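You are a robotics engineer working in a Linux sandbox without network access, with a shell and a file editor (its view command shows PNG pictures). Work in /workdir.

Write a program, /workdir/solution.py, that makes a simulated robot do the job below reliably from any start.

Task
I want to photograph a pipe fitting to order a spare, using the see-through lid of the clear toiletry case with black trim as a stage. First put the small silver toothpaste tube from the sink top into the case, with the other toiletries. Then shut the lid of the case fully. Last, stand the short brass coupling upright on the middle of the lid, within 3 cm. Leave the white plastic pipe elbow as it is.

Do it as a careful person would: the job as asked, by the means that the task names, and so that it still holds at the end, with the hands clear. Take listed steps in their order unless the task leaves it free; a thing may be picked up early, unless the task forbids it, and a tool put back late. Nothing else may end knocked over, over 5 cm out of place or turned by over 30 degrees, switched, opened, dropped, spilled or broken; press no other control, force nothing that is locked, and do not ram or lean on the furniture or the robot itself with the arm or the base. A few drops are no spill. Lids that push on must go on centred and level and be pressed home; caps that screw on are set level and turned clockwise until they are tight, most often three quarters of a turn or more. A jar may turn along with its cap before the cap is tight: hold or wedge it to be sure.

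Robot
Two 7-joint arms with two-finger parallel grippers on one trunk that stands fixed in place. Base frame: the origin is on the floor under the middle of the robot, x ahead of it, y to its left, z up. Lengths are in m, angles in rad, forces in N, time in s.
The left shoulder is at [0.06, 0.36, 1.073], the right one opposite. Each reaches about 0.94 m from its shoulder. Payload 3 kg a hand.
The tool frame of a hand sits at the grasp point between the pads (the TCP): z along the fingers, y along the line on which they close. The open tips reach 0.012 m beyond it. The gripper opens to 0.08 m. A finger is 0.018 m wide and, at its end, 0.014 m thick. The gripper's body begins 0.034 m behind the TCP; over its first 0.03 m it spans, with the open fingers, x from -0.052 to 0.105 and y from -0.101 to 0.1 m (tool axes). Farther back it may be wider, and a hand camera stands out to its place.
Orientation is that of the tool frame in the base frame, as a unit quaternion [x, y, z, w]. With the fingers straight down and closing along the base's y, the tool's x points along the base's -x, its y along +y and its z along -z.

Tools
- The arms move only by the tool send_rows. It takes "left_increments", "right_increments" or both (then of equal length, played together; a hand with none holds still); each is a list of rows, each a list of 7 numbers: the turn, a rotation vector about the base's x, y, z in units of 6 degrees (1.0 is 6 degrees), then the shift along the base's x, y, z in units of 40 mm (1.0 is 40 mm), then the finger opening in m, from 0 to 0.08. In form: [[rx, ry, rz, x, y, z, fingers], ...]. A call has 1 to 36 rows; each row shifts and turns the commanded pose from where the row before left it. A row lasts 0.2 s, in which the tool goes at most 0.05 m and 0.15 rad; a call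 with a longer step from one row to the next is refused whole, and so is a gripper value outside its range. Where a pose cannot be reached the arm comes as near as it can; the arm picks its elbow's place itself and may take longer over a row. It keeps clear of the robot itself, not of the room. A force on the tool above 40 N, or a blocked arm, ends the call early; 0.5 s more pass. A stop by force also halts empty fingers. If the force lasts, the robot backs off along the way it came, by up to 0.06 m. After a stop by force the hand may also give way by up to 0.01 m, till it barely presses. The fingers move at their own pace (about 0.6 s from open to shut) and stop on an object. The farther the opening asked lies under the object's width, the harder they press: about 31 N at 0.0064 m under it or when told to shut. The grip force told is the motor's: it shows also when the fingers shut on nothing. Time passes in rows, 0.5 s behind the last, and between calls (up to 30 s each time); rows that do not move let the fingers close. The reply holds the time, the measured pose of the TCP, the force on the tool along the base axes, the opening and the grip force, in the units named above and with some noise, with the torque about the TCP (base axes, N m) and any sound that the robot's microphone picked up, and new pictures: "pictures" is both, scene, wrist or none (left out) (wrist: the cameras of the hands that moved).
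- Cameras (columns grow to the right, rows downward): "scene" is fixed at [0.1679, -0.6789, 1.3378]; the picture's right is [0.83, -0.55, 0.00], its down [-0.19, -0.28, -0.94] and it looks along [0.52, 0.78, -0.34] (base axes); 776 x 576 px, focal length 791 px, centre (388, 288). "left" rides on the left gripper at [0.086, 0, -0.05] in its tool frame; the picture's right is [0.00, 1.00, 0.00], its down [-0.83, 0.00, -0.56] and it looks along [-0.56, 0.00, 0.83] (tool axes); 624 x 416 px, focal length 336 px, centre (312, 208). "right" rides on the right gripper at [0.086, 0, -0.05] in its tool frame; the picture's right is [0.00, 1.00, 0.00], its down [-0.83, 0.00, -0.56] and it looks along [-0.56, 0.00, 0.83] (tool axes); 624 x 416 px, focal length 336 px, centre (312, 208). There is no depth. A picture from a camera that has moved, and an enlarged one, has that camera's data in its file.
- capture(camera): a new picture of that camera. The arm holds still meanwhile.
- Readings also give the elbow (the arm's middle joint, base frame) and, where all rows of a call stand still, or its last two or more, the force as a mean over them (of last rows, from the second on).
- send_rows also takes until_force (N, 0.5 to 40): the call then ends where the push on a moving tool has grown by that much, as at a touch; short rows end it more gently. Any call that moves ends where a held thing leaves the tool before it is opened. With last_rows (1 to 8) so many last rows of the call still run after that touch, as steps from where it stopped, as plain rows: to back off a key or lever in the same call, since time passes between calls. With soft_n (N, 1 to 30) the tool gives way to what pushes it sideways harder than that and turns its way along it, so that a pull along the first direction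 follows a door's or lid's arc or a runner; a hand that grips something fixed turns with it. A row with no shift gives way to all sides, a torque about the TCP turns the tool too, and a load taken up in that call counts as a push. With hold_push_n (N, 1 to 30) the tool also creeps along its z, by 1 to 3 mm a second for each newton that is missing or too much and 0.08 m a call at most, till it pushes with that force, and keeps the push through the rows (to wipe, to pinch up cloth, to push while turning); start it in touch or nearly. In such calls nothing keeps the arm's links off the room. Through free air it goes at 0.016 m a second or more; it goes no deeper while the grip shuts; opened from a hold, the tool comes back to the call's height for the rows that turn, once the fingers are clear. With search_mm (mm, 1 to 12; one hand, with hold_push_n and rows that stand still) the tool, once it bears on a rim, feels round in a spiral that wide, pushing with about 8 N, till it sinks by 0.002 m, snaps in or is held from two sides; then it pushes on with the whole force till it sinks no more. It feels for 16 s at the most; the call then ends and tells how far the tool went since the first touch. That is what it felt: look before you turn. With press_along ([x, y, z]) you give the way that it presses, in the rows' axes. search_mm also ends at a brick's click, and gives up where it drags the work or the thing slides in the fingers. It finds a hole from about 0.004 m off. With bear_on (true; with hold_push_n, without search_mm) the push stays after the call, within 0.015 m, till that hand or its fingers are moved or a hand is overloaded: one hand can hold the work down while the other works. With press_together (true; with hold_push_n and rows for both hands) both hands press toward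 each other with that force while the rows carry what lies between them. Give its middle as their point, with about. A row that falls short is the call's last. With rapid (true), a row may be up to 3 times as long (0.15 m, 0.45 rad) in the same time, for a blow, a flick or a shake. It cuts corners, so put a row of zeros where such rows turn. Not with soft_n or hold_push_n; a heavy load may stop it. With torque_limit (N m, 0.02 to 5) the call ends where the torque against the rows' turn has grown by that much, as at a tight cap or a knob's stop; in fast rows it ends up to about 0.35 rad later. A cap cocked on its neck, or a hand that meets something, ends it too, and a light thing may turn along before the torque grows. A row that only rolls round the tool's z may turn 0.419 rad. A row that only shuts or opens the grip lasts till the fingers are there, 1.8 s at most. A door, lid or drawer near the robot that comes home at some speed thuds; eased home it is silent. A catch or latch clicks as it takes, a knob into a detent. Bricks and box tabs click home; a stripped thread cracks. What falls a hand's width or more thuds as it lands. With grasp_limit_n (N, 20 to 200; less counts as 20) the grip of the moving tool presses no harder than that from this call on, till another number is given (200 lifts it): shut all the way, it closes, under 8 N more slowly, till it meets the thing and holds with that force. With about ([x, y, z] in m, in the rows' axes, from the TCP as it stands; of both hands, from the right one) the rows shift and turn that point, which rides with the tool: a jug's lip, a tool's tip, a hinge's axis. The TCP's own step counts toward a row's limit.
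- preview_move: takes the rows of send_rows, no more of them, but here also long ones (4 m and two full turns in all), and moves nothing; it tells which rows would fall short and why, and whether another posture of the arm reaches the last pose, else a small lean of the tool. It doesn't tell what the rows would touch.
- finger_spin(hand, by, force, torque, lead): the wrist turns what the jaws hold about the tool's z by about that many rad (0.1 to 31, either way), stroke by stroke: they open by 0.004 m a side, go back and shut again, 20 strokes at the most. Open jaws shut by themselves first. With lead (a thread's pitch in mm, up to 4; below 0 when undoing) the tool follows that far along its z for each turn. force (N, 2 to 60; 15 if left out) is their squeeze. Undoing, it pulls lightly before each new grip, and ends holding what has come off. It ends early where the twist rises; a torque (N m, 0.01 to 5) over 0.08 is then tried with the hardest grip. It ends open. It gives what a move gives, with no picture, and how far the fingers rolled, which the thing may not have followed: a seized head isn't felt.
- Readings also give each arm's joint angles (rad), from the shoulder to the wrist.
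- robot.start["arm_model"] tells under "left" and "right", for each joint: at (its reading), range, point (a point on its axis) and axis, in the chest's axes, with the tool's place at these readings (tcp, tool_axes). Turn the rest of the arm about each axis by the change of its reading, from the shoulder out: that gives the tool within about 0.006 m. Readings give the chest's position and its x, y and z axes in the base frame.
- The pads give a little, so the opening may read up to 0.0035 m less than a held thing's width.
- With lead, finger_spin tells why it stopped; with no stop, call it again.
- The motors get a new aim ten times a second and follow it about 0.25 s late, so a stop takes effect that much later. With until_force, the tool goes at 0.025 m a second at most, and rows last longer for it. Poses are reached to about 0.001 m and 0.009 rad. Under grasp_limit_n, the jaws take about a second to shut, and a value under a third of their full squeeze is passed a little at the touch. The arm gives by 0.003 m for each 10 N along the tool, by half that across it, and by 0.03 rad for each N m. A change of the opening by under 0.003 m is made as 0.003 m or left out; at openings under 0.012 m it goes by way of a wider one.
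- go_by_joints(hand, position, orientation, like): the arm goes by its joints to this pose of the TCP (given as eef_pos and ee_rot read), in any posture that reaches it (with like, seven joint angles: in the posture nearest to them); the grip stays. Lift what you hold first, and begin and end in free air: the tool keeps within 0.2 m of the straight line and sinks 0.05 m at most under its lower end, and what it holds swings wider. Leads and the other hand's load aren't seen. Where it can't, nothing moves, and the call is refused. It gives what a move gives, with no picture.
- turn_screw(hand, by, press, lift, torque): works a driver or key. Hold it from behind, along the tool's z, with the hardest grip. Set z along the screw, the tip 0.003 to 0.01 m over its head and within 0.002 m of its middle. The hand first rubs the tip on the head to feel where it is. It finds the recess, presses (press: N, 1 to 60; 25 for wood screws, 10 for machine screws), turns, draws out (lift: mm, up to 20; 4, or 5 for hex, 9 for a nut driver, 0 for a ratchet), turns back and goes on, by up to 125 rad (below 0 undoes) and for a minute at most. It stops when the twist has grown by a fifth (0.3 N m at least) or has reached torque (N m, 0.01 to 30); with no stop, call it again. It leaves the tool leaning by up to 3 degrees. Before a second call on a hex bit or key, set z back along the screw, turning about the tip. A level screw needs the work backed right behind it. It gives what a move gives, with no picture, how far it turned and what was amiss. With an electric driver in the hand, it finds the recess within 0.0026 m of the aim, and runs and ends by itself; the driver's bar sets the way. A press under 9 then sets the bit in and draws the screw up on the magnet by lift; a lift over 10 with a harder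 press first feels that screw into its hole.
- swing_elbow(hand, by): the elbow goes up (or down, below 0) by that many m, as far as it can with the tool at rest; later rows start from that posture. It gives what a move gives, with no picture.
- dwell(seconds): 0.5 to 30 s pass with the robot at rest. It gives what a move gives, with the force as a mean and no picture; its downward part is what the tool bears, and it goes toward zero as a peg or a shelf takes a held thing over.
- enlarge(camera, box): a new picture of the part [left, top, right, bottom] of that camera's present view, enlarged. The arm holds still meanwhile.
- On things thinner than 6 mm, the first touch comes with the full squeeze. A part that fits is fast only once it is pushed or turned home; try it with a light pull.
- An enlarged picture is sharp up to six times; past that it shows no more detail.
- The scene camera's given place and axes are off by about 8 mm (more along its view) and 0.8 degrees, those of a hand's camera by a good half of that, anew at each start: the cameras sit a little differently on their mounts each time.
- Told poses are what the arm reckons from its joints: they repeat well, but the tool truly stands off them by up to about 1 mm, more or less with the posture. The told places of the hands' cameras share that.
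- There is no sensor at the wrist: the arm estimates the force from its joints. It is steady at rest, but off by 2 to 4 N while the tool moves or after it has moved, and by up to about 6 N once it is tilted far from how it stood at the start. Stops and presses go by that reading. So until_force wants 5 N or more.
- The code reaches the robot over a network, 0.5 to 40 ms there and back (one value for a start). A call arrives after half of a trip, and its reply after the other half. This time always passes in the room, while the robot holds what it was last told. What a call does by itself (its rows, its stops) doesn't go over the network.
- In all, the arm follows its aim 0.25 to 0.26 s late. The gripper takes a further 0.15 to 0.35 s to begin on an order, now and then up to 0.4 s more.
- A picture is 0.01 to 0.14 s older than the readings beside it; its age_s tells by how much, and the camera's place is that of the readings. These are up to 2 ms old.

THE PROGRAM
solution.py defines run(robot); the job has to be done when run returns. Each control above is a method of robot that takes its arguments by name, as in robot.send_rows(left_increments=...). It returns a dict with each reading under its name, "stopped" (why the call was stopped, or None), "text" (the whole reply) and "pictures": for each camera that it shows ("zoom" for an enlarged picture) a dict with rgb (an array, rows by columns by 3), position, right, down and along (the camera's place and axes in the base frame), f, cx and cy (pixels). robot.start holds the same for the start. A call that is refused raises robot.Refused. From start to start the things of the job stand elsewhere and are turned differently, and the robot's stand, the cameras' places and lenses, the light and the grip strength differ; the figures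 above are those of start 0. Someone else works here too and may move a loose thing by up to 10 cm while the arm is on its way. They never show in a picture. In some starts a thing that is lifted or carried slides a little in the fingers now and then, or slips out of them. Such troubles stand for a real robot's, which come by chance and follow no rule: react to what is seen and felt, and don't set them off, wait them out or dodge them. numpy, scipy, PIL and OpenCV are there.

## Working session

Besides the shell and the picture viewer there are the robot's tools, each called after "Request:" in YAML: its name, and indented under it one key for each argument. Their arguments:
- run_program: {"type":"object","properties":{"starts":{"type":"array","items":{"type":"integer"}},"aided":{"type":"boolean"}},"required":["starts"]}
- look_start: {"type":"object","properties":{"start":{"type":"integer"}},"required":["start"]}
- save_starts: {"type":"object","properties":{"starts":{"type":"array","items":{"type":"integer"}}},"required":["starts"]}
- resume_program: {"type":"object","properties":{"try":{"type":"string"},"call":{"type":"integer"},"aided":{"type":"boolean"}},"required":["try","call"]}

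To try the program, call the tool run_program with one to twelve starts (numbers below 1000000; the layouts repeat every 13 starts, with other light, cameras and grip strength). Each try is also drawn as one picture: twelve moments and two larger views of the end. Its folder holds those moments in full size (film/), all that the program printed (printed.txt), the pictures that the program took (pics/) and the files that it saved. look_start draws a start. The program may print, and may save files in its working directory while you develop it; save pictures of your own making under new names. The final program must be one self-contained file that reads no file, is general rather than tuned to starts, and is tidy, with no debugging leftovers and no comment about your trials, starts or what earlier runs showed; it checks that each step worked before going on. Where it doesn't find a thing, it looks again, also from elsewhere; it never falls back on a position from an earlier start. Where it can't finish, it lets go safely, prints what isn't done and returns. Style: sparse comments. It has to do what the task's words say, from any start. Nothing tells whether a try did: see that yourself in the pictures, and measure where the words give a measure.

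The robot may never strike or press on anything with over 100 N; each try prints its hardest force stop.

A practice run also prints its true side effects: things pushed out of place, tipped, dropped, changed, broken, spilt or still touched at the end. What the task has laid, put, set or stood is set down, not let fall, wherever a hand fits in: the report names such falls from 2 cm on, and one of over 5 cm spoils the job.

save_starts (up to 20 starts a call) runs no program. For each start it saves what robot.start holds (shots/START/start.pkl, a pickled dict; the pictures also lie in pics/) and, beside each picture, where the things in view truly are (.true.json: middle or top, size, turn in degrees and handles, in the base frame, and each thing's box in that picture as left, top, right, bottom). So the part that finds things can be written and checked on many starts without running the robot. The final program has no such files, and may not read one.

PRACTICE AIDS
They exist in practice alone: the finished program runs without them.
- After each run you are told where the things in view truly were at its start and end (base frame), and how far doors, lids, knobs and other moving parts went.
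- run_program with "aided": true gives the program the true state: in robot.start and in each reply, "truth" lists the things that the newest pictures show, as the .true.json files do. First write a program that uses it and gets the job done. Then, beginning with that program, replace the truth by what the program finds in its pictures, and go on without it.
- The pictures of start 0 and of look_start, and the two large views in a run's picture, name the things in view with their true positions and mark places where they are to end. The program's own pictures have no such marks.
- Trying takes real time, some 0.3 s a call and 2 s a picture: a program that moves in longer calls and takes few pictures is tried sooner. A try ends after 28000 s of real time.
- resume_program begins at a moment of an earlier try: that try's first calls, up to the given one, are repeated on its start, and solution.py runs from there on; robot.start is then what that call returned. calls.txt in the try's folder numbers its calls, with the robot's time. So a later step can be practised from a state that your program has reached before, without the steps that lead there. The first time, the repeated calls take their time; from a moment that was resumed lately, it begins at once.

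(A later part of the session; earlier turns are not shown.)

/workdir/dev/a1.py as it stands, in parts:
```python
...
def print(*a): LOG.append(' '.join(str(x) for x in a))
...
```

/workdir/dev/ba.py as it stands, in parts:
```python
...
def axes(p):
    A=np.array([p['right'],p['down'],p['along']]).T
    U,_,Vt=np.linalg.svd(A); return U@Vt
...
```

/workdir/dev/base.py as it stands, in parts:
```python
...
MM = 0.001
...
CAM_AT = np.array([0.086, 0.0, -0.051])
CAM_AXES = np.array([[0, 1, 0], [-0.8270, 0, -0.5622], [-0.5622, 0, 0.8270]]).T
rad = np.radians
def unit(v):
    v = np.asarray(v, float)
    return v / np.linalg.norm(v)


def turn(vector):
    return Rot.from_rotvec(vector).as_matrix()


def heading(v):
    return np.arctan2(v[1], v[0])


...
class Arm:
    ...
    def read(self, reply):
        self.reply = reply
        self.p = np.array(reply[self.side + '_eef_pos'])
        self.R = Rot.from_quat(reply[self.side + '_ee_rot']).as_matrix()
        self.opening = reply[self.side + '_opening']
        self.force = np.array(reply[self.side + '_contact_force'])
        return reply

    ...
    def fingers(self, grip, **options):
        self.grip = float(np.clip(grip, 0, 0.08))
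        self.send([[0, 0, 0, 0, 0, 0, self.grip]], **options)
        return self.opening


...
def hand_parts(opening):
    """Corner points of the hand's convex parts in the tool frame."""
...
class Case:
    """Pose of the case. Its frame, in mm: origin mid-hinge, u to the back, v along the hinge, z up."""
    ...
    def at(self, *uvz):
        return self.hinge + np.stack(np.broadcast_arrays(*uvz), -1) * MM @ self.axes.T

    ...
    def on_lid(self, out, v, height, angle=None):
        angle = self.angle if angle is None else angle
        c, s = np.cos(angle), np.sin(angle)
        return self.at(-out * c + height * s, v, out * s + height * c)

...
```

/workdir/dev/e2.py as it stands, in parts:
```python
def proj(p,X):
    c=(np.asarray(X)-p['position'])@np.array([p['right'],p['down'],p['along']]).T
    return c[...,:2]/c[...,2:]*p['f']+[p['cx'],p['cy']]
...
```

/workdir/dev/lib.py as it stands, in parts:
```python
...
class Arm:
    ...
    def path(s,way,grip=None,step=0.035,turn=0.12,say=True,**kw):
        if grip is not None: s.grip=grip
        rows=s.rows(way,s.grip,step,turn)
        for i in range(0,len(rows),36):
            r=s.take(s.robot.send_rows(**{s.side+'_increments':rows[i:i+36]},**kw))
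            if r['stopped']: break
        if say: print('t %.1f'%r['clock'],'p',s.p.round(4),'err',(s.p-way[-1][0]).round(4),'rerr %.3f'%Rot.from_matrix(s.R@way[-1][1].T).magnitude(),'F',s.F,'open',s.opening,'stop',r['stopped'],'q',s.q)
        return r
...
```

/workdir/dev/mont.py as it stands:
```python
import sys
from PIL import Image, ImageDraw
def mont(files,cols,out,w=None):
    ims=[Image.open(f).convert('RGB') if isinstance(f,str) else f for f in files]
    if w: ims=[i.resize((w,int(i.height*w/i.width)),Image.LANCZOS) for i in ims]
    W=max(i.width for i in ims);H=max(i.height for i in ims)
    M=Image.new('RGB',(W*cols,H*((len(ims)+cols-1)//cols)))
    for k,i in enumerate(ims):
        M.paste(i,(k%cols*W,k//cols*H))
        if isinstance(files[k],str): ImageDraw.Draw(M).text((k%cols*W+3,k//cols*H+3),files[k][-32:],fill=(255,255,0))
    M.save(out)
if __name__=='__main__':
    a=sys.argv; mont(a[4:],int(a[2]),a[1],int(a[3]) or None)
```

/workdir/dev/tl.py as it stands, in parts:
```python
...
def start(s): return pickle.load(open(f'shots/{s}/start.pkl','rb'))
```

```bash
cd /workdir; echo "== 1"; sed -n 5,14p runs/012_start1/log.txt | cut -c1-200; echo "== 3"; sed -n '/^coupling grasp/,$p' runs/012_start3/log.txt | cut -c1-330; echo "== 8"; sed -n 5,18p runs/012_start8/log.txt | cut -c1-330;  echo "== 9"; grep -B1 MOVED runs/012_start9/log.txt | cut -c1-200; echo "== 10"; sed -n '/overbar/,$p' runs/012_start10/log.txt | cut -c1-330 | head -24
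```

```text
== 1
grasp 0.061 15 0 0.012 -1.0
 14.7 above     [ 0.4674 -0.0556  0.9607] F [ 0. -1. -0.] op 0.0449 | 
 15.8 low       [ 0.4666 -0.0545  0.8995] F [-2. -2. -1.] op 0.0449 | toothpaste [0.482, -0.031, 0.855] -177.0 0
MOVED low
grasp 0.061 15 0 0.012 3.0
 19.4 above     [ 0.4214 -0.0352  0.9607] F [ 1. -0. -3.] op 0.0449 | toothpaste [0.444, -0.013, 0.855] -177.0 0
MOVED
grasp 0.061 15 0 0.012 3.0
 21.8 above     [ 0.3833 -0.0155  0.9601] F [ 1. -3. -2.] op 0.0449 | 
 22.8 low       [ 0.3827 -0.0162  0.9006] F [-1. -2. -1.] op 0.0449 | 
== 3
coupling grasp 20 0 0.02
 66.0 above     [ 0.4067 -0.0398  0.9598] F [1. 1. 2.] op 0.0499 | 
 66.9 low       [ 0.4277 -0.0354  0.9035] F [0. 1. 2.] op 0.0499 | coupling [0.42, 0.021, 0.861] -139.0 0
MOVED low
coupling grasp 20 0 0.02
 68.1 above     [0.3865 0.0138 0.9604] F [0. 0. 0.] op 0.0499 | coupling [0.406, 0.056, 0.861] -139.0 0
MOVED
coupling grasp 20 0 0.02
 69.0 above     [0.3733 0.0491 0.9593] F [ 1.  1. -0.] op 0.0499 | 
 70.0 low       [0.3921 0.0529 0.9033] F [-2.  1.  2.] op 0.0499 | 
 70.9 at        [0.4068 0.0555 0.8668] F [2. 0. 2.] op 0.0499 | 
 72.2 grip      [0.4069 0.0554 0.8668] F [2. 0. 2.] op 0.0226 | coupling [0.406, 0.055, 0.861] -138.0 0
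 72.9 lifted    [0.3991 0.0546 0.8838] F [1. 1. 0.] op 0.0226 | coupling [0.398, 0.054, 0.878] -138.0 1
      in hand [-1. -1. -6.]
 74.1 carry     [0.3681 0.0477 0.9719] F [-0.  2.  2.] op 0.0 | coupling [0.437, 0.135, 0.858] -30.0 93 stopped in row 4 (right hand): the held thing left the tool; the commanded pose is now the measured one
      in hand [  69.   87. -114.]
 76.8 overtop   [0.7154 0.021  1.0146] F [-1.  2.  2.] op 0.0 | coupling [0.436, 0.133, 0.855] -35.0 90
      in hand [-279.  112. -160.]
 80.2 down      [0.7154 0.0223 0.9939] F [-0.  1.  2.] op 0.0 | toothpaste [0.73, 0.018, 0.925] -85.0 0 | lid -0.0 [0.749, 0.029, 0.957] stopped in row 13 (right hand): the force on the tool changed by as much as was asked; the commanded pose now lies on the row's li
      in hand [-279.  111. -139.]
      on lid [-282.  170. -102.]
 81.3 open      [0.7149 0.0228 0.9942] F [0. 1. 1.] op 0.0446 | toothpaste [0.729, 0.022, 0.925] -85.0 0 | case [0.718, 0.01, 0.907] -78.0 0 | lid -0.0 [0.747, 0.037, 0.957]
 82.6 placed    [0.695  0.0177 1.0494] F [-0.  0.  2.] op 0.0446 | 
      on lid [-284.  159. -102.]
 85.0 end       [ 0.6934 -0.0466  1.12  ] F [-1.  1.  0.] op 0.08 | 
== 8
grasp 0.055 8 8 0.006 -61.0
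 13.9 above     [0.6121 0.0903 0.9599] F [-2.  0.  2.] op 0.045 | 
 14.8 low       [0.6115 0.0898 0.9011] F [ 1. -1.  0.] op 0.045 | 
 15.9 at        [0.6108 0.0895 0.8621] F [-2. -3.  7.] op 0.0454 | 
 17.2 grip      [0.6111 0.0899 0.8611] F [-2. -1.  5.] op 0.026 | toothpaste [0.64, 0.042, 0.857] -60.0 9
      in hand [-55.   0.  12.]
 18.4 lifted    [0.6117 0.0888 0.8792] F [0. 1. 1.] op 0.0 | toothpaste [0.652, 0.048, 0.855] -60.0 0 stopped in row 2 (right hand): the held thing left the tool; the commanded pose is now the measured one
      in hand [-51.  11.  33.]
 24.9 carry     [ 0.6506 -0.0012  1.0546] F [ 2.  2. -1.] op 0.0 | 
      in hand [-109.  108.  137.]
 26.1 pre       [0.7376 0.0191 1.0454] F [ 3.  1. -2.] op 0.0 | 
      in hand [-111.  166.   68.]
 28.0 in        [0.7682 0.0261 0.9852] F [3. 2. 0.] op 0.0 | 
      in hand [-94. 149.   5.]
== 9
 62.1 low       [ 0.3721 -0.0509  0.9037] F [-1. -2. -0.] op 0.0499 | coupling [0.426, -0.006, 0.861] -91.0 0
MOVED low
--
 63.3 above     [ 0.3922 -0.0134  0.9602] F [-2. -1. -0.] op 0.0499 | coupling [0.452, 0.021, 0.861] -91.0 0
MOVED
== 10
 48.7 overbar   [ 0.712  -0.0447  1.0334] F [-1. -0.  2.] op 0.0 | 
 51.3 push      [ 0.7076 -0.0458  0.9973] F [-2. -1.  1.] op 0.0 | toothpaste [0.782, -0.027, 0.925] 94.0 0 | case [0.77, -0.047, 0.907] -77.0 0 | lid 20.1 [0.798, -0.02, 0.957]
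 53.2 push      [ 0.7041 -0.0467  0.972 ] F [-0.  0. -0.] op 0.0 | toothpaste [0.782, -0.027, 0.925] 95.0 0 | lid 2.5 [0.798, -0.02, 0.957]
 54.1 press     [ 0.7045 -0.0462  0.9708] F [-2. -1.  3.] op 0.0 | lid 2.3 [0.798, -0.02, 0.957]
 55.0 press     [ 0.7049 -0.046   0.9697] F [-3. -0.  7.] op 0.0 | toothpaste [0.782, -0.026, 0.925] 95.0 0 | case [0.77, -0.047, 0.908] -77.0 0 | lid 2.0 [0.799, -0.019, 0.957]
 55.9 press     [ 0.7056 -0.0456  0.9676] F [-4. -1.  9.] op 0.0 | toothpaste [0.783, -0.026, 0.925] 95.0 0 | case [0.771, -0.047, 0.907] -77.0 0 | lid 0.7 [0.799, -0.019, 0.957]
 56.8 press     [ 0.7056 -0.0459  0.9667] F [-3.  1. 11.] op 0.0 | lid 0.0 [0.799, -0.019, 0.957] heard: click
 58.1 off       [ 0.6898 -0.0512  1.0024] F [-1. -1.  1.] op 0.0 | toothpaste [0.784, -0.026, 0.925] 95.0 0 | lid -0.0 [0.8, -0.019, 0.957]
 59.9 shut      [ 0.7392 -0.0989  1.1142] F [ 2. -1. -1.] op 0.0798 | 
 62.2 shut      [ 0.659  -0.0515  1.0888] F [-0. -0.  1.] op 0.0798 | 
coupling grasp 20 0 0.02
 64.6 above     [ 0.4136 -0.1087  0.9597] F [ 0. -1.  2.] op 0.0498 | 
 65.6 low       [ 0.4336 -0.1043  0.903 ] F [-0. -1.  1.] op 0.0498 | 
 66.5 at        [ 0.4471 -0.1012  0.8663] F [-1. -0.  1.] op 0.0498 | 
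 68.1 grip      [ 0.4471 -0.1012  0.8663] F [-1. -2.  1.] op 0.0227 | 
 68.8 lifted    [ 0.4402 -0.1025  0.8845] F [-1.  1.  1.] op 0.0227 | coupling [0.44, -0.103, 0.88] 3.0 0
      in hand [-0. -1. -4.]
 70.1 carry     [ 0.4083 -0.1097  0.9722] F [-1.  0.  1.] op 0.0 | coupling [0.451, -0.338, 0.196] 93.0 117 heard: thud stopped in row 4 (right hand): the held thing left the tool; the commanded pose is now the measured one
      in hand [  43. -228. -776.]
 72.8 overtop   [ 0.7683 -0.0262  1.0132] F [-0. -1.  0.] op 0.0 | coupling [0.508, -0.169, 0.011] -71.0 90 heard: thud, thud, thud
      in hand [ -260.  -143. -1002.]
 75.8 down      [ 0.7681 -0.0262  0.9932] F [-1. -2.  3.] op 0.0 | 
      in hand [-260. -143. -982.]
      on lid [-319.  -79. -946.]
```

```bash
cd /workdir; cat > dev/ds.py <<'E'
import pickle,numpy as np,sys
from PIL import Image,ImageDraw
from mont import mont
def load(run): return pickle.load(open(f'runs/{run}/data.pkl','rb'))
def im(rgb,txt=''):
    i=Image.fromarray(np.ascontiguousarray(rgb[::-1,::-1])); ImageDraw.Draw(i).text((3,3),txt,fill=(0,255,0)); return i
def thing(tr,name):
    for t in tr:
        if t['name']==name: return t
E
python3 - <<'E'
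import sys;sys.path.insert(0,'dev')
from ds import *
D=load('012_start5')
mont([im(d[1]['rgb'],f'{i} {d[0]}') for i,d in enumerate(D)][:16],4,'/tmp/a.png',500); print(len(D))
E
```

```text
17
```

View /tmp/a.png

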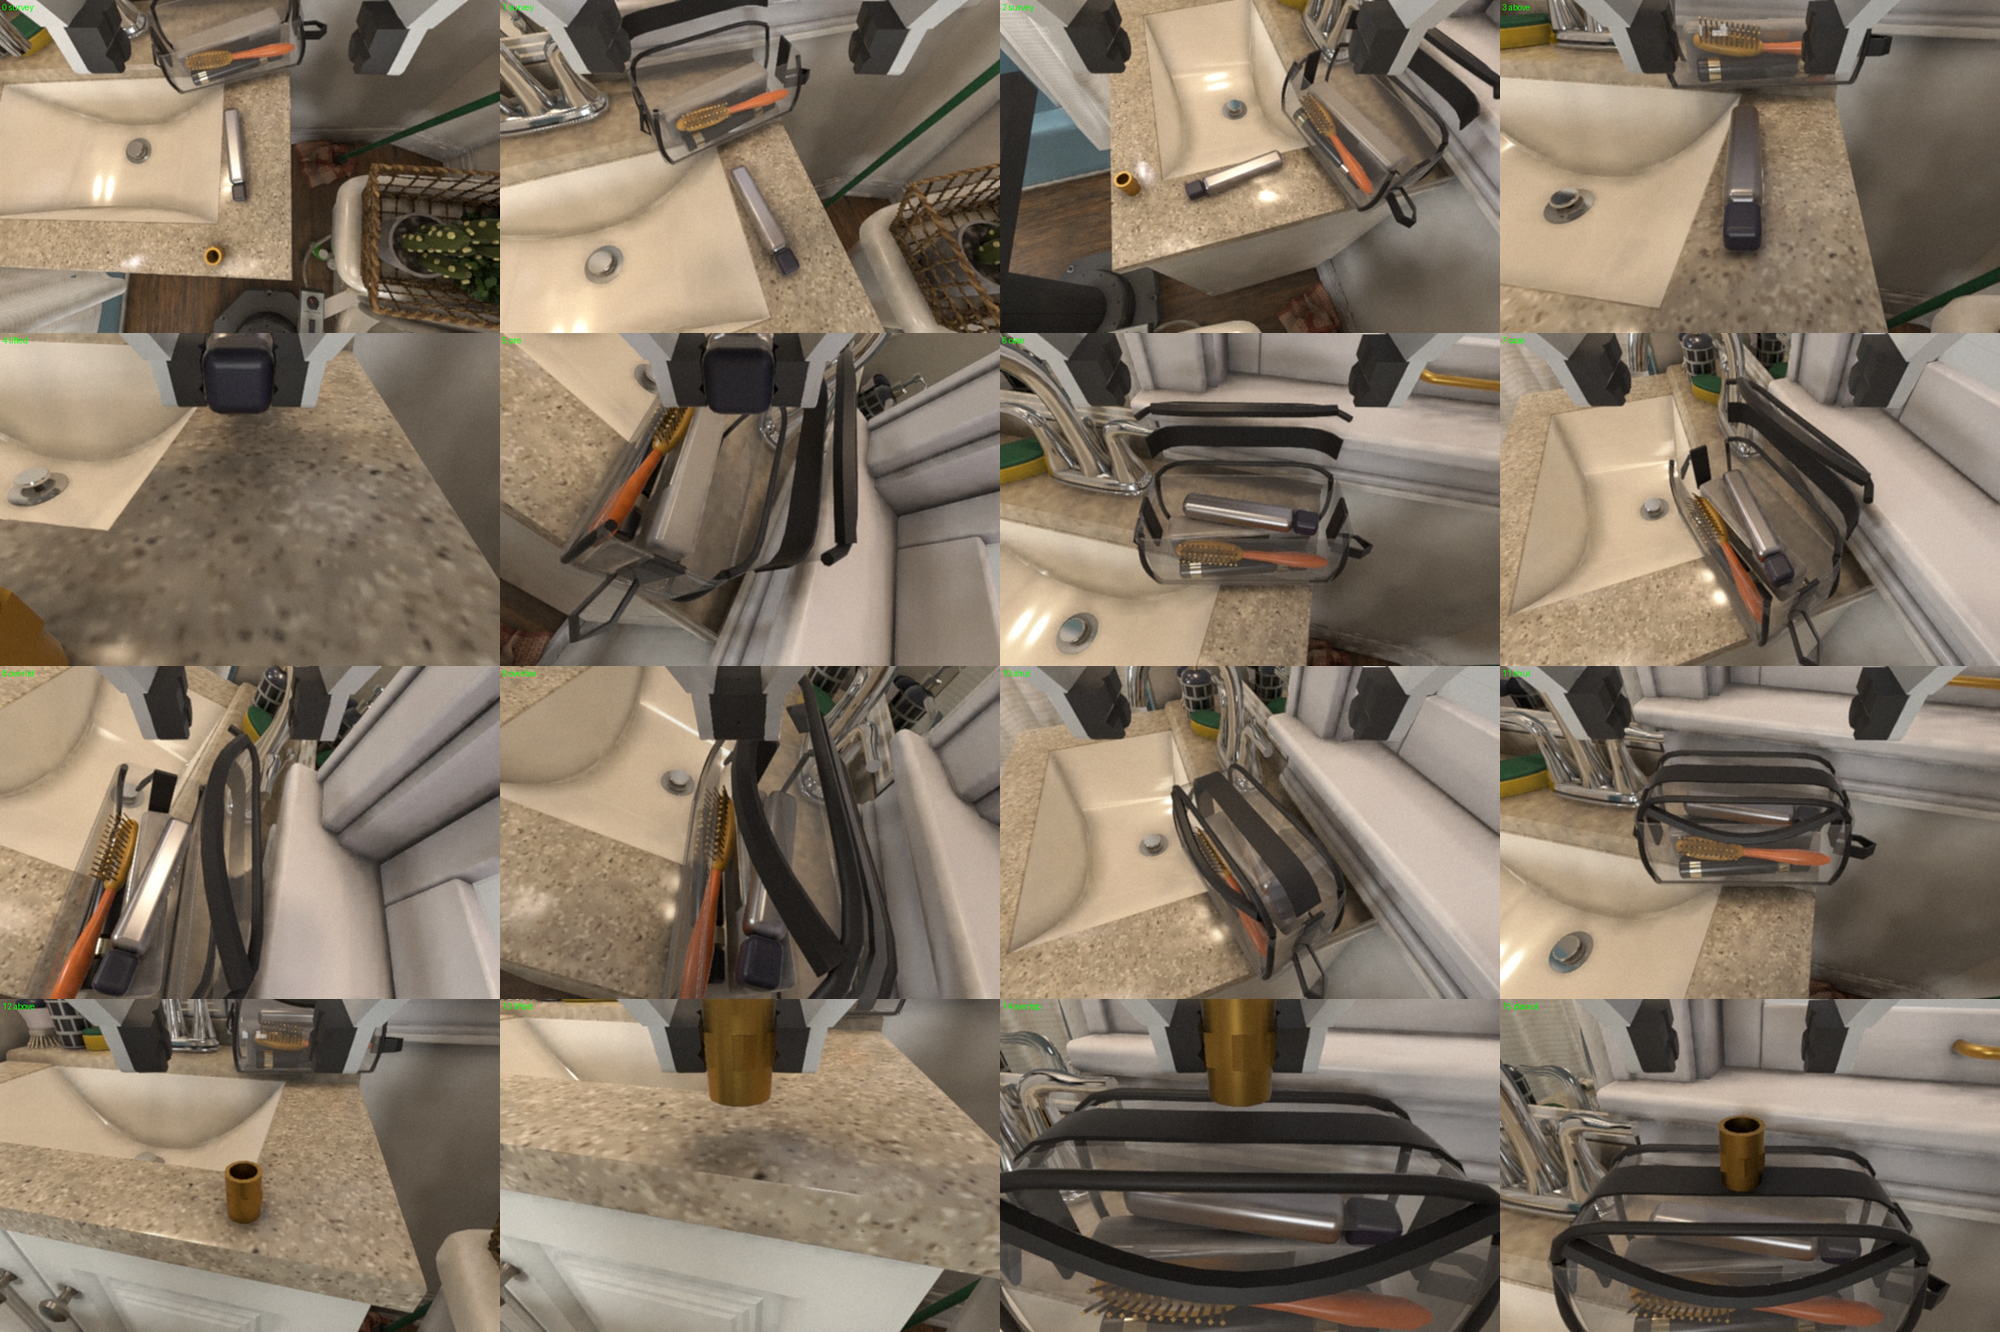

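```bash
cd /workdir; cat > dev/vis.py <<'E'


class View:
    """A hand camera's picture; mount corrects the camera's told place (shift and turn in its own axes)."""

    def __init__(self, picture, mount):
        self.rgb = np.asarray(picture['rgb'])
        self.f, self.centre = picture['f'], np.array([picture['cx'], picture['cy']]) - 0.5
        told = np.array([picture['right'], picture['down'], picture['along']]).T
        self.told = np.array(picture['position']), Rot.from_matrix(told).as_matrix()
        self.remount(mount)
        self.maps = {}

    def remount(self, mount):
        self.eye = self.told[0] + self.told[1] @ mount[:3]
        self.axes = self.told[1] @ turn(mount[3:])

    def depth(self, points):
        return (points - self.eye) @ self.axes[:, 2]

    def pixels(self, points):
        local = (points - self.eye) @ self.axes
        return local[..., :2] / np.maximum(local[..., 2:], 0.01) * self.f + self.centre

    def rays(self, pixels):
        flat = (np.asarray(pixels, float) - self.centre) / self.f
        rays = np.concatenate([flat, np.ones_like(flat[..., :1])], -1) @ self.axes.T
        return rays / np.linalg.norm(rays, axis=-1, keepdims=True)

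    def features(self):
        if 'features' not in self.maps:
            grey = cv2.cvtColor(self.rgb, cv2.COLOR_RGB2GRAY)
            mask = np.full(grey.shape, 255, np.uint8)
            mask[int(0.7 * len(mask)):] = 0
            keys, words = cv2.SIFT_create(1500, contrastThreshold=0.015).detectAndCompute(grey, mask)
            self.maps['features'] = np.array([k.pt for k in keys]) - 0.25, words
        return self.maps['features']


def calibrate(views):
    """The mount error that makes the rays to features shared by the views meet."""
    pairs = []
    for i, a in enumerate(views):
        for b in views[:i]:
            (pa, wa), (pb, wb) = a.features(), b.features()
            if np.linalg.norm(a.eye - b.eye) < 0.03 or min(len(pa), len(pb)) < 2:
                continue
            good = [m for m, n in cv2.BFMatcher().knnMatch(wa, wb, k=2) if m.distance < 0.8 * n.distance]
            if good:
                pairs.append((a, b, pa[[m.queryIdx for m in good]], pb[[m.trainIdx for m in good]]))

    def misses(mount):
        for view in views:
            view.remount(mount)
        out = [mount / np.repeat([0.005, 0.008], 3) * 0.3]
        for a, b, pa, pb in pairs:
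            ra, rb, base = a.rays(pa), b.rays(pb), unit(b.eye - a.eye)
            na, nb = np.cross(base, ra), np.cross(base, rb)
            out.append((na * rb).sum(1) / np.sqrt((na ** 2 + nb ** 2).sum(1)) * a.f)
        return np.concatenate(out)

    mount = np.zeros(6)
    for scale in (6, 3, 1, 0.4):
        mount = least_squares(misses, mount, loss='cauchy', f_scale=scale, x_scale=0.005).x
    return mount, int((abs(misses(mount)) < 0.7).sum())
E
cat > dev/t1.py <<'E'
import sys,time;sys.path.insert(0,'dev')
exec(open('dev/base.py').read()+open('dev/vis.py').read())
from ds import *;import tl
np.set_printoptions(precision=1,suppress=True,linewidth=200)
M={}
for s in range(13):
    run=f'012_start{s}' if s else '011_start0'
    D=load(run); V=[View(d[1],np.zeros(6)) for d in D]; S=View(tl.start(s)['pictures']['right'],np.zeros(6))
    t=time.time(); m1,n1=calibrate([S]+V[:3]); t=time.time()-t
    m2,n2=calibrate([S]+[v for v,d in zip(V,D) if d[0] in('survey','above','case','shut','end','overlid')])
    M[run]=m2
    e=[]
    for d in(0.12,0.25,0.35):
        e.append(np.linalg.norm((m1-m2)[:3]+np.cross((m1-m2)[3:],[0,0,d]))*1000)
    print(s,n1,n2,'%.1fs'%t,m2*1000,(m1-m2)*1000,np.array(e),flush=True)
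pickle.dump(M,open('dev/mounts.pkl','wb'))
E
python3 dev/t1.py
```

```text
0 290 1759 0.5s [ 0.2 -6.1  0.3  7.3 -3.8 -3.5] [ 0.  -0.7  1.1  0.1 -0.3 -1.2] [1.3 1.4 1.4]
1 228 2489 0.4s [-0.8 -0.3  2.9  0.3  1.6  5.3] [-0.1  1.8 -0.7  2.7  0.4 -0.7] [1.6 1.3 1.1]
2 222 2115 0.4s [ 1.6 -2.2  4.7 -4.2 -1.5  1.9] [ 1.3 -0.4 -1.6 -1.2 -3.1 -0.4] [1.8 1.6 1.6]
3 199 2361 0.4s [-1.5  5.4  8.5 -5.7  2.8  2.5] [-1.1  2.3 -0.9  2.7  2.7 -0.1] [2.3 1.9 1.6]
4 322 2084 0.4s [ 0.2 -3.3  3.2 -2.5 -4.2  3.8] [ 1.1  0.1 -0.3  0.6 -2.7 -1.3] [0.8 0.5 0.3]
5 331 1642 0.4s [-2.3 -1.   4.9 -9.3 -9.4 -2.6] [ 0.  -1.1 -0.2 -2.3  0.4 -2.5] [0.9 0.6 0.4]
6 208 1909 0.4s [-4.6 -5.4  5.3 -3.8 -2.  -2.4] [ 0.4  1.5 -0.1  3.9 -1.   2.3] [1.1 0.6 0.2]
7 254 2420 0.4s [ 5.7 -8.1  2.4  0.1 -3.6 -3.9] [-1.1  0.8  0.3  1.1  2.1 -0.1] [1.2 0.9 0.7]
8 292 1125 0.4s [-0.2 -2.2 -2.2 -3.2 -2.2 -0.9] [ 0.4 -1.8 -0.7 -3.8 -0.6 -3.1] [1.5 1.1 0.8]
9 243 2852 0.5s [ 1.5  1.1 12.8  0.4 -6.9  7.7] [-0.3  0.5 -0.4  0.   0.5  0.1] [0.6 0.6 0.6]
10 321 1682 0.4s [-1.7  4.  -0.1  0.9 -0.3 -1.4] [-0.4  2.1 -0.2  4.2  0.7  2.5] [1.6 1.1 0.7]
11 195 1106 0.4s [ 1.7 -0.5  2.5 -0.7  1.7  3.3] [-1.  -0.2 -0.5 -1.5  2.5 -0.4] [0.8 0.6 0.6]
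12 290 1881 0.5s [ 0.7  0.6  2.7 -5.6  3.3 -6.3] [ 0.7  0.2 -0.5  0.5 -1.8  0.7] [0.7 0.6 0.5]
```

```bash
cd /workdir; cat > dev/env.py <<'E'
import sys,time,glob;sys.path.insert(0,'dev')
exec(open('dev/base.py').read()+open('dev/vis.py').read())
from ds import *;import tl
np.set_printoptions(precision=1,suppress=True,linewidth=200)
MOUNT=pickle.load(open('dev/mounts.pkl','rb'))
def views(run):
    D=load(run); out=[]; T={}
    for tag,pic,p,R,op,tr in D:
        v=View(pic,MOUNT[run]); T=dict(T); T.update({t['name']:t for t in tr}); v.T=T; v.seen={t['name'] for t in tr}; v.tag,v.p,v.R,v.op=tag,p,R,op; v.run=run; out.append(v)
    return out
RUNS=[f'012_start{s}' if s else '011_start0' for s in range(13)]
def tcase(v):
    l=v.T['clear toiletry case lid']; return Case(l['pivot'],(heading(l['axis'])-np.pi/2+rad(v.T['clear toiletry case']['yaw']+90))/2,rad(l['now']))
E
cat > dev/t2.py <<'E'
exec(open('dev/env.py').read())
V=views(RUNS[5])
for v in V[:6]: print(v.tag,v.R.T@(v.told[0]-v.p)*1000, Rot.from_matrix(v.R.T@v.told[1]@CAM_AXES.T).as_rotvec()*1000)
st=1.5
us,vs,zs=np.arange(-90,22,st),np.arange(-160,115,st),np.arange(-105,8,st)
G=np.stack(np.meshgrid(us,vs,zs,indexing='ij'),-1).astype(np.float32)
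As,ws,hs=np.arange(-15,100,st),np.arange(-110,110,st),np.arange(-25,36,st)
GL=np.stack(np.meshgrid(As,ws,hs,indexing='ij'),-1).astype(np.float32)
acc=[np.zeros(G.shape[:3]),np.zeros(G.shape[:3]),np.zeros(GL.shape[:3]),np.zeros(GL.shape[:3])]
for run in RUNS[:8]+RUNS[9:]:
    for v in views(run):
        if v.tag not in('survey','case','overlid','shut','overbar') : continue
        c=tcase(v); g=v.rgb.astype(np.float32).max(2); ref=np.percentile(g,75)
        dark=np.clip((0.42-g/ref)/0.12,0,1).astype(np.float32); ok=np.ones_like(dark); ok[300:]=0
        for k,P in((0,c.at(G[...,0],G[...,1],G[...,2])),(2,c.on_lid(GL[...,0],GL[...,1],GL[...,2]))):
            uv=v.pixels(P).astype(np.float32).reshape(len(P),-1,2)
            o=cv2.remap(ok,uv,None,cv2.INTER_NEAREST); acc[k]+=(cv2.remap(dark,uv,None,cv2.INTER_LINEAR)*o).reshape(acc[k].shape); acc[k+1]+=o.reshape(acc[k].shape)
pickle.dump((acc[0]/np.maximum(acc[1],5),acc[2]/np.maximum(acc[3],5),(us,vs,zs),(As,ws,hs)),open('/tmp/carve.pkl','wb'))
E
time python3 dev/t2.py; python3 -c "import matplotlib; print(matplotlib.__version__)"
```

```text
survey [ 87.3   0.  -50.6] [-0.8 -1.9 -0.8]
survey [ 86.9  -0.1 -50.7] [-1.4 -0.8 -1. ]
survey [ 85.8   0.8 -50.8] [ 0.8 -1.9  1.2]
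above [ 86.9   0.3 -51.2] [ 0.5 -2.2  1.7]
lifted [ 87.    0.4 -51.4] [-0.8 -0.8  1.1]
pre [ 85.6   0.1 -51.8] [ 1.1 -0.1  1.4]
real	0m9.849s
user	0m9.568s
sys	0m0.992s
Traceback (most recent call last):
  File "<string>", line 1, in <module>
    import matplotlib; print(matplotlib.__version__)
    ^^^^^^^^^^^^^^^^^
ModuleNotFoundError: No module named 'matplotlib'
```

```bash
cd /workdir; cat > dev/t3.py <<'E'
import pickle,numpy as np,cv2
A,L,ga,gl=pickle.load(open('/tmp/carve.pkl','rb'))
def show(M,xs,ys,S=4):
    im=(np.clip((M.T[::-1]-0.45)/0.55,0,1)*255).astype(np.uint8); k=S*1.5
    im=cv2.applyColorMap(cv2.resize(im,None,fx=k,fy=k,interpolation=cv2.INTER_LINEAR),cv2.COLORMAP_INFERNO)
    for x in range(-200,200,10):
        if xs[0]<x<xs[-1]:
            X=int((x-xs[0]+0.75)*S); im[::3,X]=(90,160,90)
            if x%20==0: cv2.putText(im,str(x),(X-10,12),0,0.4,(255,255,255))
        if ys[0]<x<ys[-1]:
            Y=int((ys[-1]-x+0.75)*S); im[Y,::3]=(90,160,90); cv2.putText(im,str(x),(0,Y+4),0,0.4,(255,255,255))
    return im
def pad(i,w,h): return cv2.copyMakeBorder(i,0,h-i.shape[0],0,w-i.shape[1],0)
us,vs,zs=ga;As,ws,hs=gl
r1=np.hstack([pad(show(A[us<-50].max(0),vs,zs),1110,470),pad(show(A[:,vs>70].max(1),us,zs),460,470),pad(show(A[:,(vs<-70)&(vs>-108)].max(1),us,zs),460,470)])
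r2=np.hstack([pad(show(A[:,:,zs<-5].max(2).T,vs,us),1110,470),pad(show(L.max(2).T,ws,As),920,470)])
r3=np.hstack([pad(show(L[As<12].max(0),ws,hs),900,260),pad(show(L[(As>28)&(As<42)].max(0),ws,hs),1130,260)])
r4=np.hstack([pad(show(L[(As>60)].max(0),ws,hs),900,260),pad(show(L[:,abs(ws)<10].max(1),As,hs),560,260),pad(show(L[:,(abs(ws)<55)&(abs(ws)>45)].max(1),As,hs),570,260)])
cv2.imwrite('/tmp/a.png',np.vstack([r1,r2,r3,r4]))
E
python3 dev/t3.py
```

```text
(no output)
```

View /tmp/a.png

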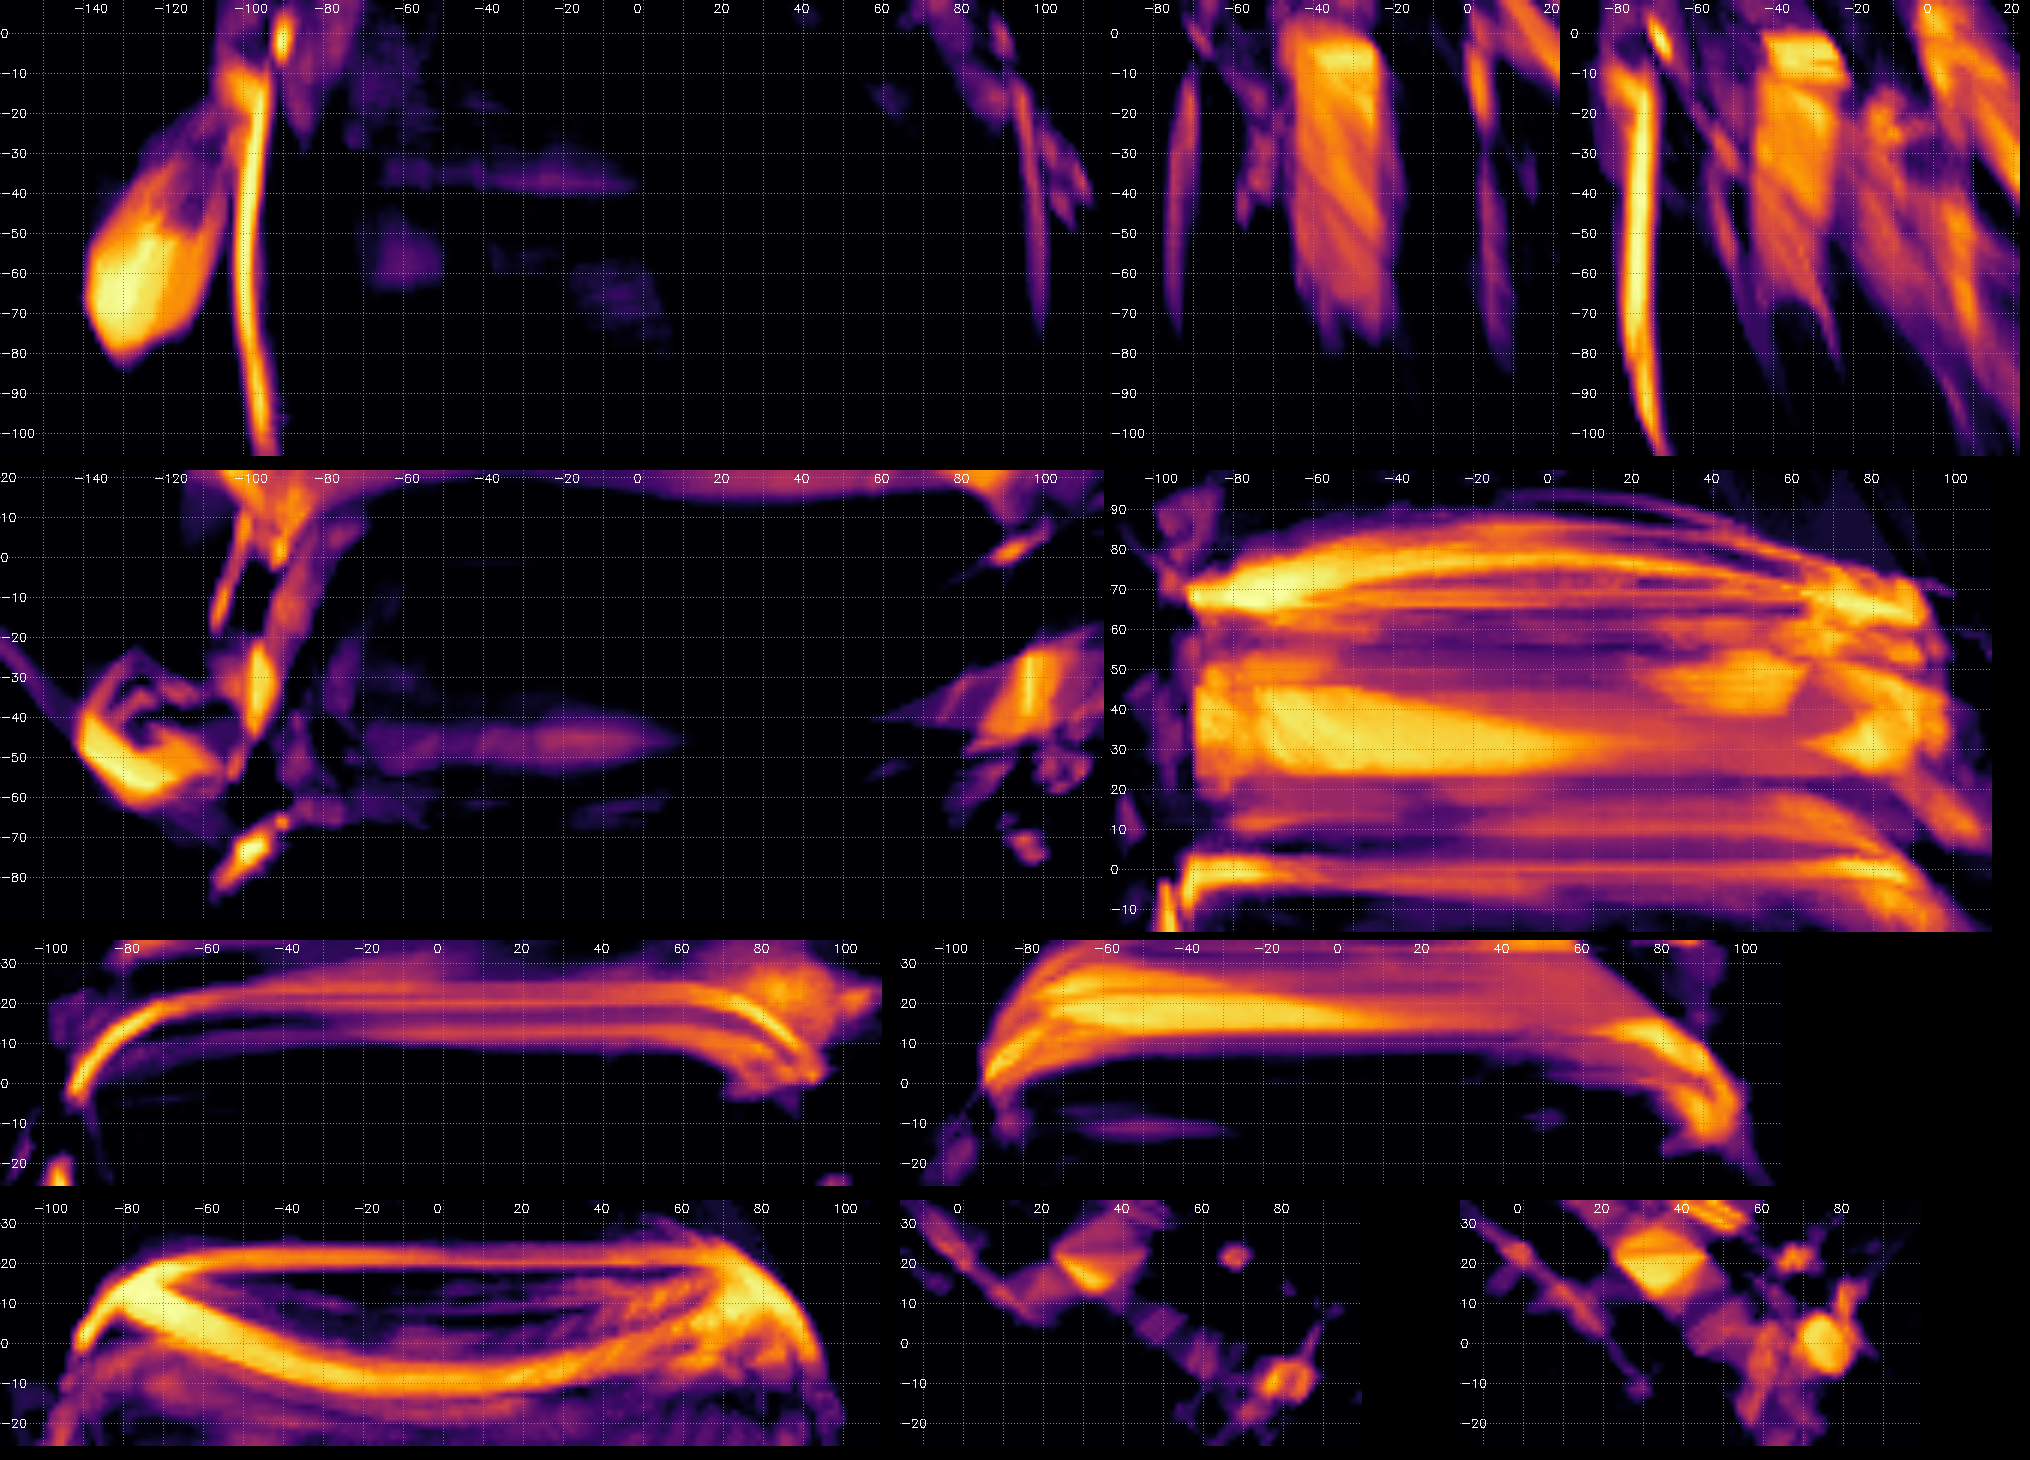

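```bash
cd /workdir; python3 - <<'E'
s=open('dev/vis.py').read()
s=s.replace('''    def __init__(self, picture, mount):
''','''    def __init__(self, picture, mount, opening):
        self.opening = opening
''')
s=s.replace('''        self.remount(mount)
        self.maps = {}
''','''        self.maps = {}
        self.remount(mount)
''')
s=s.replace('''    def features(self):''','''    def free(self):
        """1 where the picture shows the room, 0 on the hand's own fingers."""
        if 'free' not in self.maps:
            R = self.told[1] @ CAM_AXES.T
            hidden = np.zeros(self.rgb.shape[:2], np.uint8)
            for finger in hand_parts(self.opening)[-2:]:
                outline = self.pixels(self.told[0] + (finger - CAM_AT) @ R.T)
                cv2.fillConvexPoly(hidden, cv2.convexHull(outline.astype(np.int32)), 1)
            self.maps['free'] = 1 - cv2.dilate(hidden, np.ones((21, 21), np.uint8)).astype(np.float32)
        return self.maps['free']

    def map(self, kind, blur=0.0):
        if (kind, blur) not in self.maps:
            self.maps[kind, blur] = cv2.GaussianBlur(self.map(kind), (0, 0), blur) if blur else kind(self)
        return self.maps[kind, blur]

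    def sees(self, pixels):
        return sample(self.free(), pixels, cv2.BORDER_CONSTANT)

    def contrast(self, kind, edge, outward, width):
        """How much more of the kind lies just inside each edge point than just outside it, from -1 to 1."""
        image = self.map(kind, 0.6 * width)
        step = sample(image, edge - outward * width) - sample(image, edge + outward * width)
        return step / np.sqrt(step ** 2 + 0.25)

    def features(self):''')
s=s.replace('''class View:''','''def sample(image, pixels, border=cv2.BORDER_REPLICATE):
    grid = np.asarray(pixels, np.float32)
    grid = grid.reshape(-1, grid.shape[-2], 2)
    return cv2.remap(image, grid, None, cv2.INTER_LINEAR, borderMode=border).reshape(pixels.shape[:-1] + image.shape[2:])


def normalised(vectors):
    return vectors / (np.linalg.norm(vectors, axis=-1, keepdims=True) + 1e-12)


def climb(score, start, steps, widths):
    """Maximises score(x, edge width), from wide edges to sharp ones."""
    x = np.array(start, float)
    for width in widths:
        simplex = np.vstack([np.zeros(len(x)), np.eye(len(x))]) * width
        best = minimize(lambda d: -score(x + d * steps, width), simplex[0], method='Nelder-Mead',
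                        options={'initial_simplex': simplex, 'xatol': 0.08 * width, 'fatol': 1, 'maxfev': 300})
        x = x + best.x * steps
    return x, -best.fun


def dark(view):
    grey = view.rgb.astype(np.float32) @ np.float32([0.45, 0.4, 0.15])
    return -np.log(grey + 0.1 * np.percentile(grey, 75))


def dark_lines(view):
    size = np.ones((31, 31), np.uint8)
    lines = np.clip(cv2.morphologyEx(view.map(dark, 1.0), cv2.MORPH_TOPHAT, size), 0, 0.8)
    return lines - cv2.blur(lines, (41, 41))


class View:''')
s+='''

def polyline(points, n):
    points = np.array(points, float)
    run = np.r_[0, np.cumsum(np.linalg.norm(np.diff(points, axis=0), axis=1))]
    return np.array([np.interp(np.linspace(0, run[-1], n), run, c) for c in points.T]).T


def arch(half, n):
    return polyline([(a, -v, h) for a, v, h in half[:0:-1]] + half, n)


def trim_model():
    """The black trim as rows of: point, tangent, half width across a flat strap, rod radius, on the lid."""
    post = [(34, 90.5, -2), (36.5, 93.5, -12), (38.3, 96.5, -25), (39.7, 98.5, -40), (40.5, 99.5, -55),
            (40.5, 99.3, -70), (39, 97, -85)]
    rail = [(0, 22), (40, 22), (60, 21), (70, 19), (78, 15), (84, 10), (90, 1)]
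    handle = [(81, 0, -9), (80, 20, -8), (78, 35, -5), (75.5, 50, 0), (73, 62, 6)]
    pieces = [(polyline([(side * u - 33.5, end * v, z) for u, v, z in post], 14), 0, 2.7, 0)
              for side in (1, -1) for end in (1, -1)]
    pieces += [(polyline([(-33.3, end * 96.5, -4), (-33.3, end * 99.5, -45)], 7), 10, 0.5, 0) for end in (1, -1)]
    pieces += [(arch([(a, v, h) for v, h in rail], 32), flat, rod, 1)
               for a, flat, rod in ((-0.5, 0, 2.7), (68, 0, 2.7), (33.7, 10, 0.5))]
    pieces.append((arch(handle, 20), 0, 5, 1))
    return np.vstack([np.c_[line, normalised(np.gradient(line, axis=0)), np.tile(rest, (len(line), 1))]
                      for line, *rest in pieces])


TRIM = trim_model()


def trim_of(case):
    def place(points):
        return np.where(TRIM[:, 8:] > 0, case.on_lid(*points.T), case.at(*points.T))

    middle = place(TRIM[:, :3])
    return middle, place(TRIM[:, :3] + TRIM[:, 3:6]), place(TRIM[:, :3] + TRIM[:, 6:7] * [1, 0, 0]) - middle


def trim_match(case, views, width):
    """Contrast along both edges of the trim, summed for each model point, and how often each was in view."""
    middle, ahead, across = trim_of(case)
    match = seen = 0
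    for view in views:
        at, onward, one, other = view.pixels(np.array([middle, ahead, middle + across, middle - across]))
        normal = normalised(onward - at) @ [[0, 1], [-1, 0]]
        rod = TRIM[:, 7] * MM * view.f / np.maximum(view.depth(middle), 0.03)
        half = (abs(((one - other) * normal).sum(1)) / 2 + rod)[:, None]
        at = (one + other) / 2
        edges = np.array([at + normal * half, at - normal * half])
        weight = view.sees(at)
        match = match + view.contrast(dark, edges, np.array([normal, -normal]), width).mean(0) * weight
        seen = seen + weight
    return match, seen


def fit_case(case, views, widths=(5, 2.5, 1.2)):
    def score(x, width):
        return trim_match(Case(x[:3], x[3], x[4]), views, width)[0].sum()

    x, _ = climb(score, [*case.hinge, case.yaw, case.angle], np.array([MM, MM, MM, 0.012, 0.015]), widths)
    case = Case(x[:3], x[3], x[4])
    match, seen = trim_match(case, views, 1.5)
    case.match = match.sum() / max(seen.sum(), 0.6 * len(TRIM))
    return case


def search_case(views, angle):
    """Slides the trim model through the space in front of the robot and fits the likeliest places."""
    cell, low, size = 0.005, np.array([0.3, -0.4, 0.7]), np.array([140, 170, 90])
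    grid = low + cell * np.moveaxis(np.indices(size, dtype=np.float32), 0, -1)
    volume = np.zeros(size, np.float32)
    for view in views:
        pixels = view.pixels(grid)
        volume += sample(view.map(dark_lines, 2.0), pixels) * view.sees(pixels)
    found = []
    for yaw in rad(np.arange(-48, 49, 4)):
        cells = np.round(trim_of(Case(np.zeros(3), yaw, angle))[0][::2] / cell).astype(int)
        first = cells.min(0)
        n = size - (cells.max(0) - first)
        total = sum(volume[i:i + n[0], j:j + n[1], k:k + n[2]] for i, j, k in cells - first)
        best = np.unravel_index(total.argmax(), total.shape)
        found.append((total[best], Case(low + cell * (best - first), yaw, angle)))
    found.sort(key=lambda f: -f[0])
    return max((fit_case(case, views) for _, case in found[:3]), key=lambda case: case.match)
'''
open('dev/vis.py','w').write(s)
s=open('dev/env.py').read().replace("View(pic,MOUNT[run])","View(pic,MOUNT[run],op)")
s+='''
def cerr(c,t): return np.r_[t.local(c.hinge),np.degrees([c.yaw-t.yaw,c.angle-t.angle])]
def sview(s,m): return View(tl.start(s)['pictures']['right'],m,0.08)
'''
open('dev/env.py','w').write(s)
E
cat > dev/t4.py <<'E'
exec(open('dev/env.py').read())
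for s,run in enumerate(RUNS):
    V=views(run); S=sview(s,MOUNT[run])
    t=time.time(); c=search_case([S]+V[:3],rad(92)); t=time.time()-t
    out=f'{s} {t:.1f}s search {cerr(c,tcase(V[0]))} {c.match:.2f}'
    for tags in(['case'],['overlid'],['shut']):
        W=[v for v in V if v.tag in tags]; T=tcase(W[0])
        c=fit_case(Case(T.hinge+[0.004,-0.004,0.002],T.yaw+0.03,T.angle+0.04),W); out+=f' | {tags[0]} {cerr(c,T)} {c.match:.2f}'
    print(out,flush=True)
E
python3 dev/t4.py
```

```text
0 1.1s search [ 0.8  0.2  0.6 -0.1  0.3] 0.60 | case [ 0.4  0.3  0.9 -0.2 -0.2] 0.54 | overlid [-0.1  0.7  1.5 -0.3  0. ] 0.45 | shut [ 0.9  0.6 -0.3 -0.4  0.1] 0.43
1 1.0s search [-0.6 -0.9  0.1 -0.2  0.1] 0.58 | case [-0.5 -0.4 -0.6 -0.   0.2] 0.54 | overlid [-1.3 -0.5  1.2 -0.3  0.1] 0.47 | shut [-1.5 -1.  -1.  -0.1  0.1] 0.43
2 1.0s search [-0.5 -0.7 -0.  -0.2  0.2] 0.54 | case [-0.4 -0.4 -0.6 -0.1  0.2] 0.50 | overlid [-1.2  0.2  0.8 -0.2  0.1] 0.43 | shut [-1.1 -0.5 -0.9 -0.2  0.5] 0.39
3 1.1s search [ 0.5 -0.7  0.9 -0.3 -0.3] 0.58 | case [ 0.2 -0.5  0.3 -0.3 -0. ] 0.52 | overlid [-0.2 -0.2  2.1 -0.3  0.2] 0.45 | shut [ 0.6 -0.6 -0.7 -0.5 -0.2] 0.39
4 1.1s search [ 0.2 -1.7  0.5 -0.2  0.2] 0.60 | case [ 0.4 -1.3 -0.2  0.  -0. ] 0.53 | overlid [-0.  -1.3  2.  -0.1  0.4] 0.45 | shut [ 0.1 -1.  -1.  -0.   0. ] 0.40
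5 1.0s search [ 0.1  0.4  1.3 -0.1 -0.5] 0.57 | case [-0.2  0.5  1.6 -0.2 -0.2] 0.52 | overlid [-1.3  1.3  1.7 -0.4 -0. ] 0.43 | shut [-0.2  0.6  1.6 -0.3  0.2] 0.41
6 1.1s search [-0.2 -1.3  2.  -0.3 -0. ] 0.58 | case [ 0.  -1.1  1.6 -0.1  0. ] 0.54 | overlid [-0.9 -1.1  2.8 -0.3  0.5] 0.43 | shut [-0.1 -1.6  1.1 -0.2  0. ] 0.41
7 1.0s search [-1.   1.4  0.5 -0.1  0.1] 0.55 | case [-1.2  1.4  1.  -0.1 -0.3] 0.52 | overlid [-2.2  1.   2.1 -0.4 -0.2] 0.43 | shut [-1.4  0.9 -0.  -0.2 -0. ] 0.42
8 1.1s search [-0.1  1.6 -0.1  0.1 -0.8] 0.57 | case [-0.3  1.8  0.8 -0.1  0.2] 0.54 | overlid [-1.3  1.2  2.6 -0.3 -0. ] 0.46 | shut [-0.6  1.8  0.3 -0.1 -0.1] 0.43
9 1.0s search [-0.7  0.9  0.5 -0.1  0.4] 0.56 | case [-0.2  1.7  0.   0.   0. ] 0.52 | overlid [-1.1  1.6  1.4 -0.3 -0.1] 0.44 | shut [-1.4  0.5 -0.4 -0.1  0.1] 0.42
10 1.1s search [ 0.5 -0.3  0.3 -0.1  0.3] 0.61 | case [ 0.3 -0.2  0.2 -0.1 -0. ] 0.52 | overlid [-0.5  0.2  1.9 -0.2 -0. ] 0.46 | shut [-0.2 -0.2 -0.2 -0.2  0.1] 0.42
11 1.0s search [-0.5  0.5  1.2 -0.2 -0. ] 0.58 | case [-0.6  0.6  1.  -0.3  0. ] 0.54 | overlid [-1.5  1.3  2.4 -0.3 -0.1] 0.46 | shut [-1.1  1.2  0.1 -0.1  0.2] 0.42
12 1.1s search [-1.1 -0.7  1.3 -0.1 -0.1] 0.58 | case [-0.8 -0.4  0.9 -0.1 -0. ] 0.53 | overlid [-1.6  0.   1.8 -0.2  0.1] 0.42 | shut [-1.3 -0.3 -0.2 -0.3 -0. ] 0.42
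```

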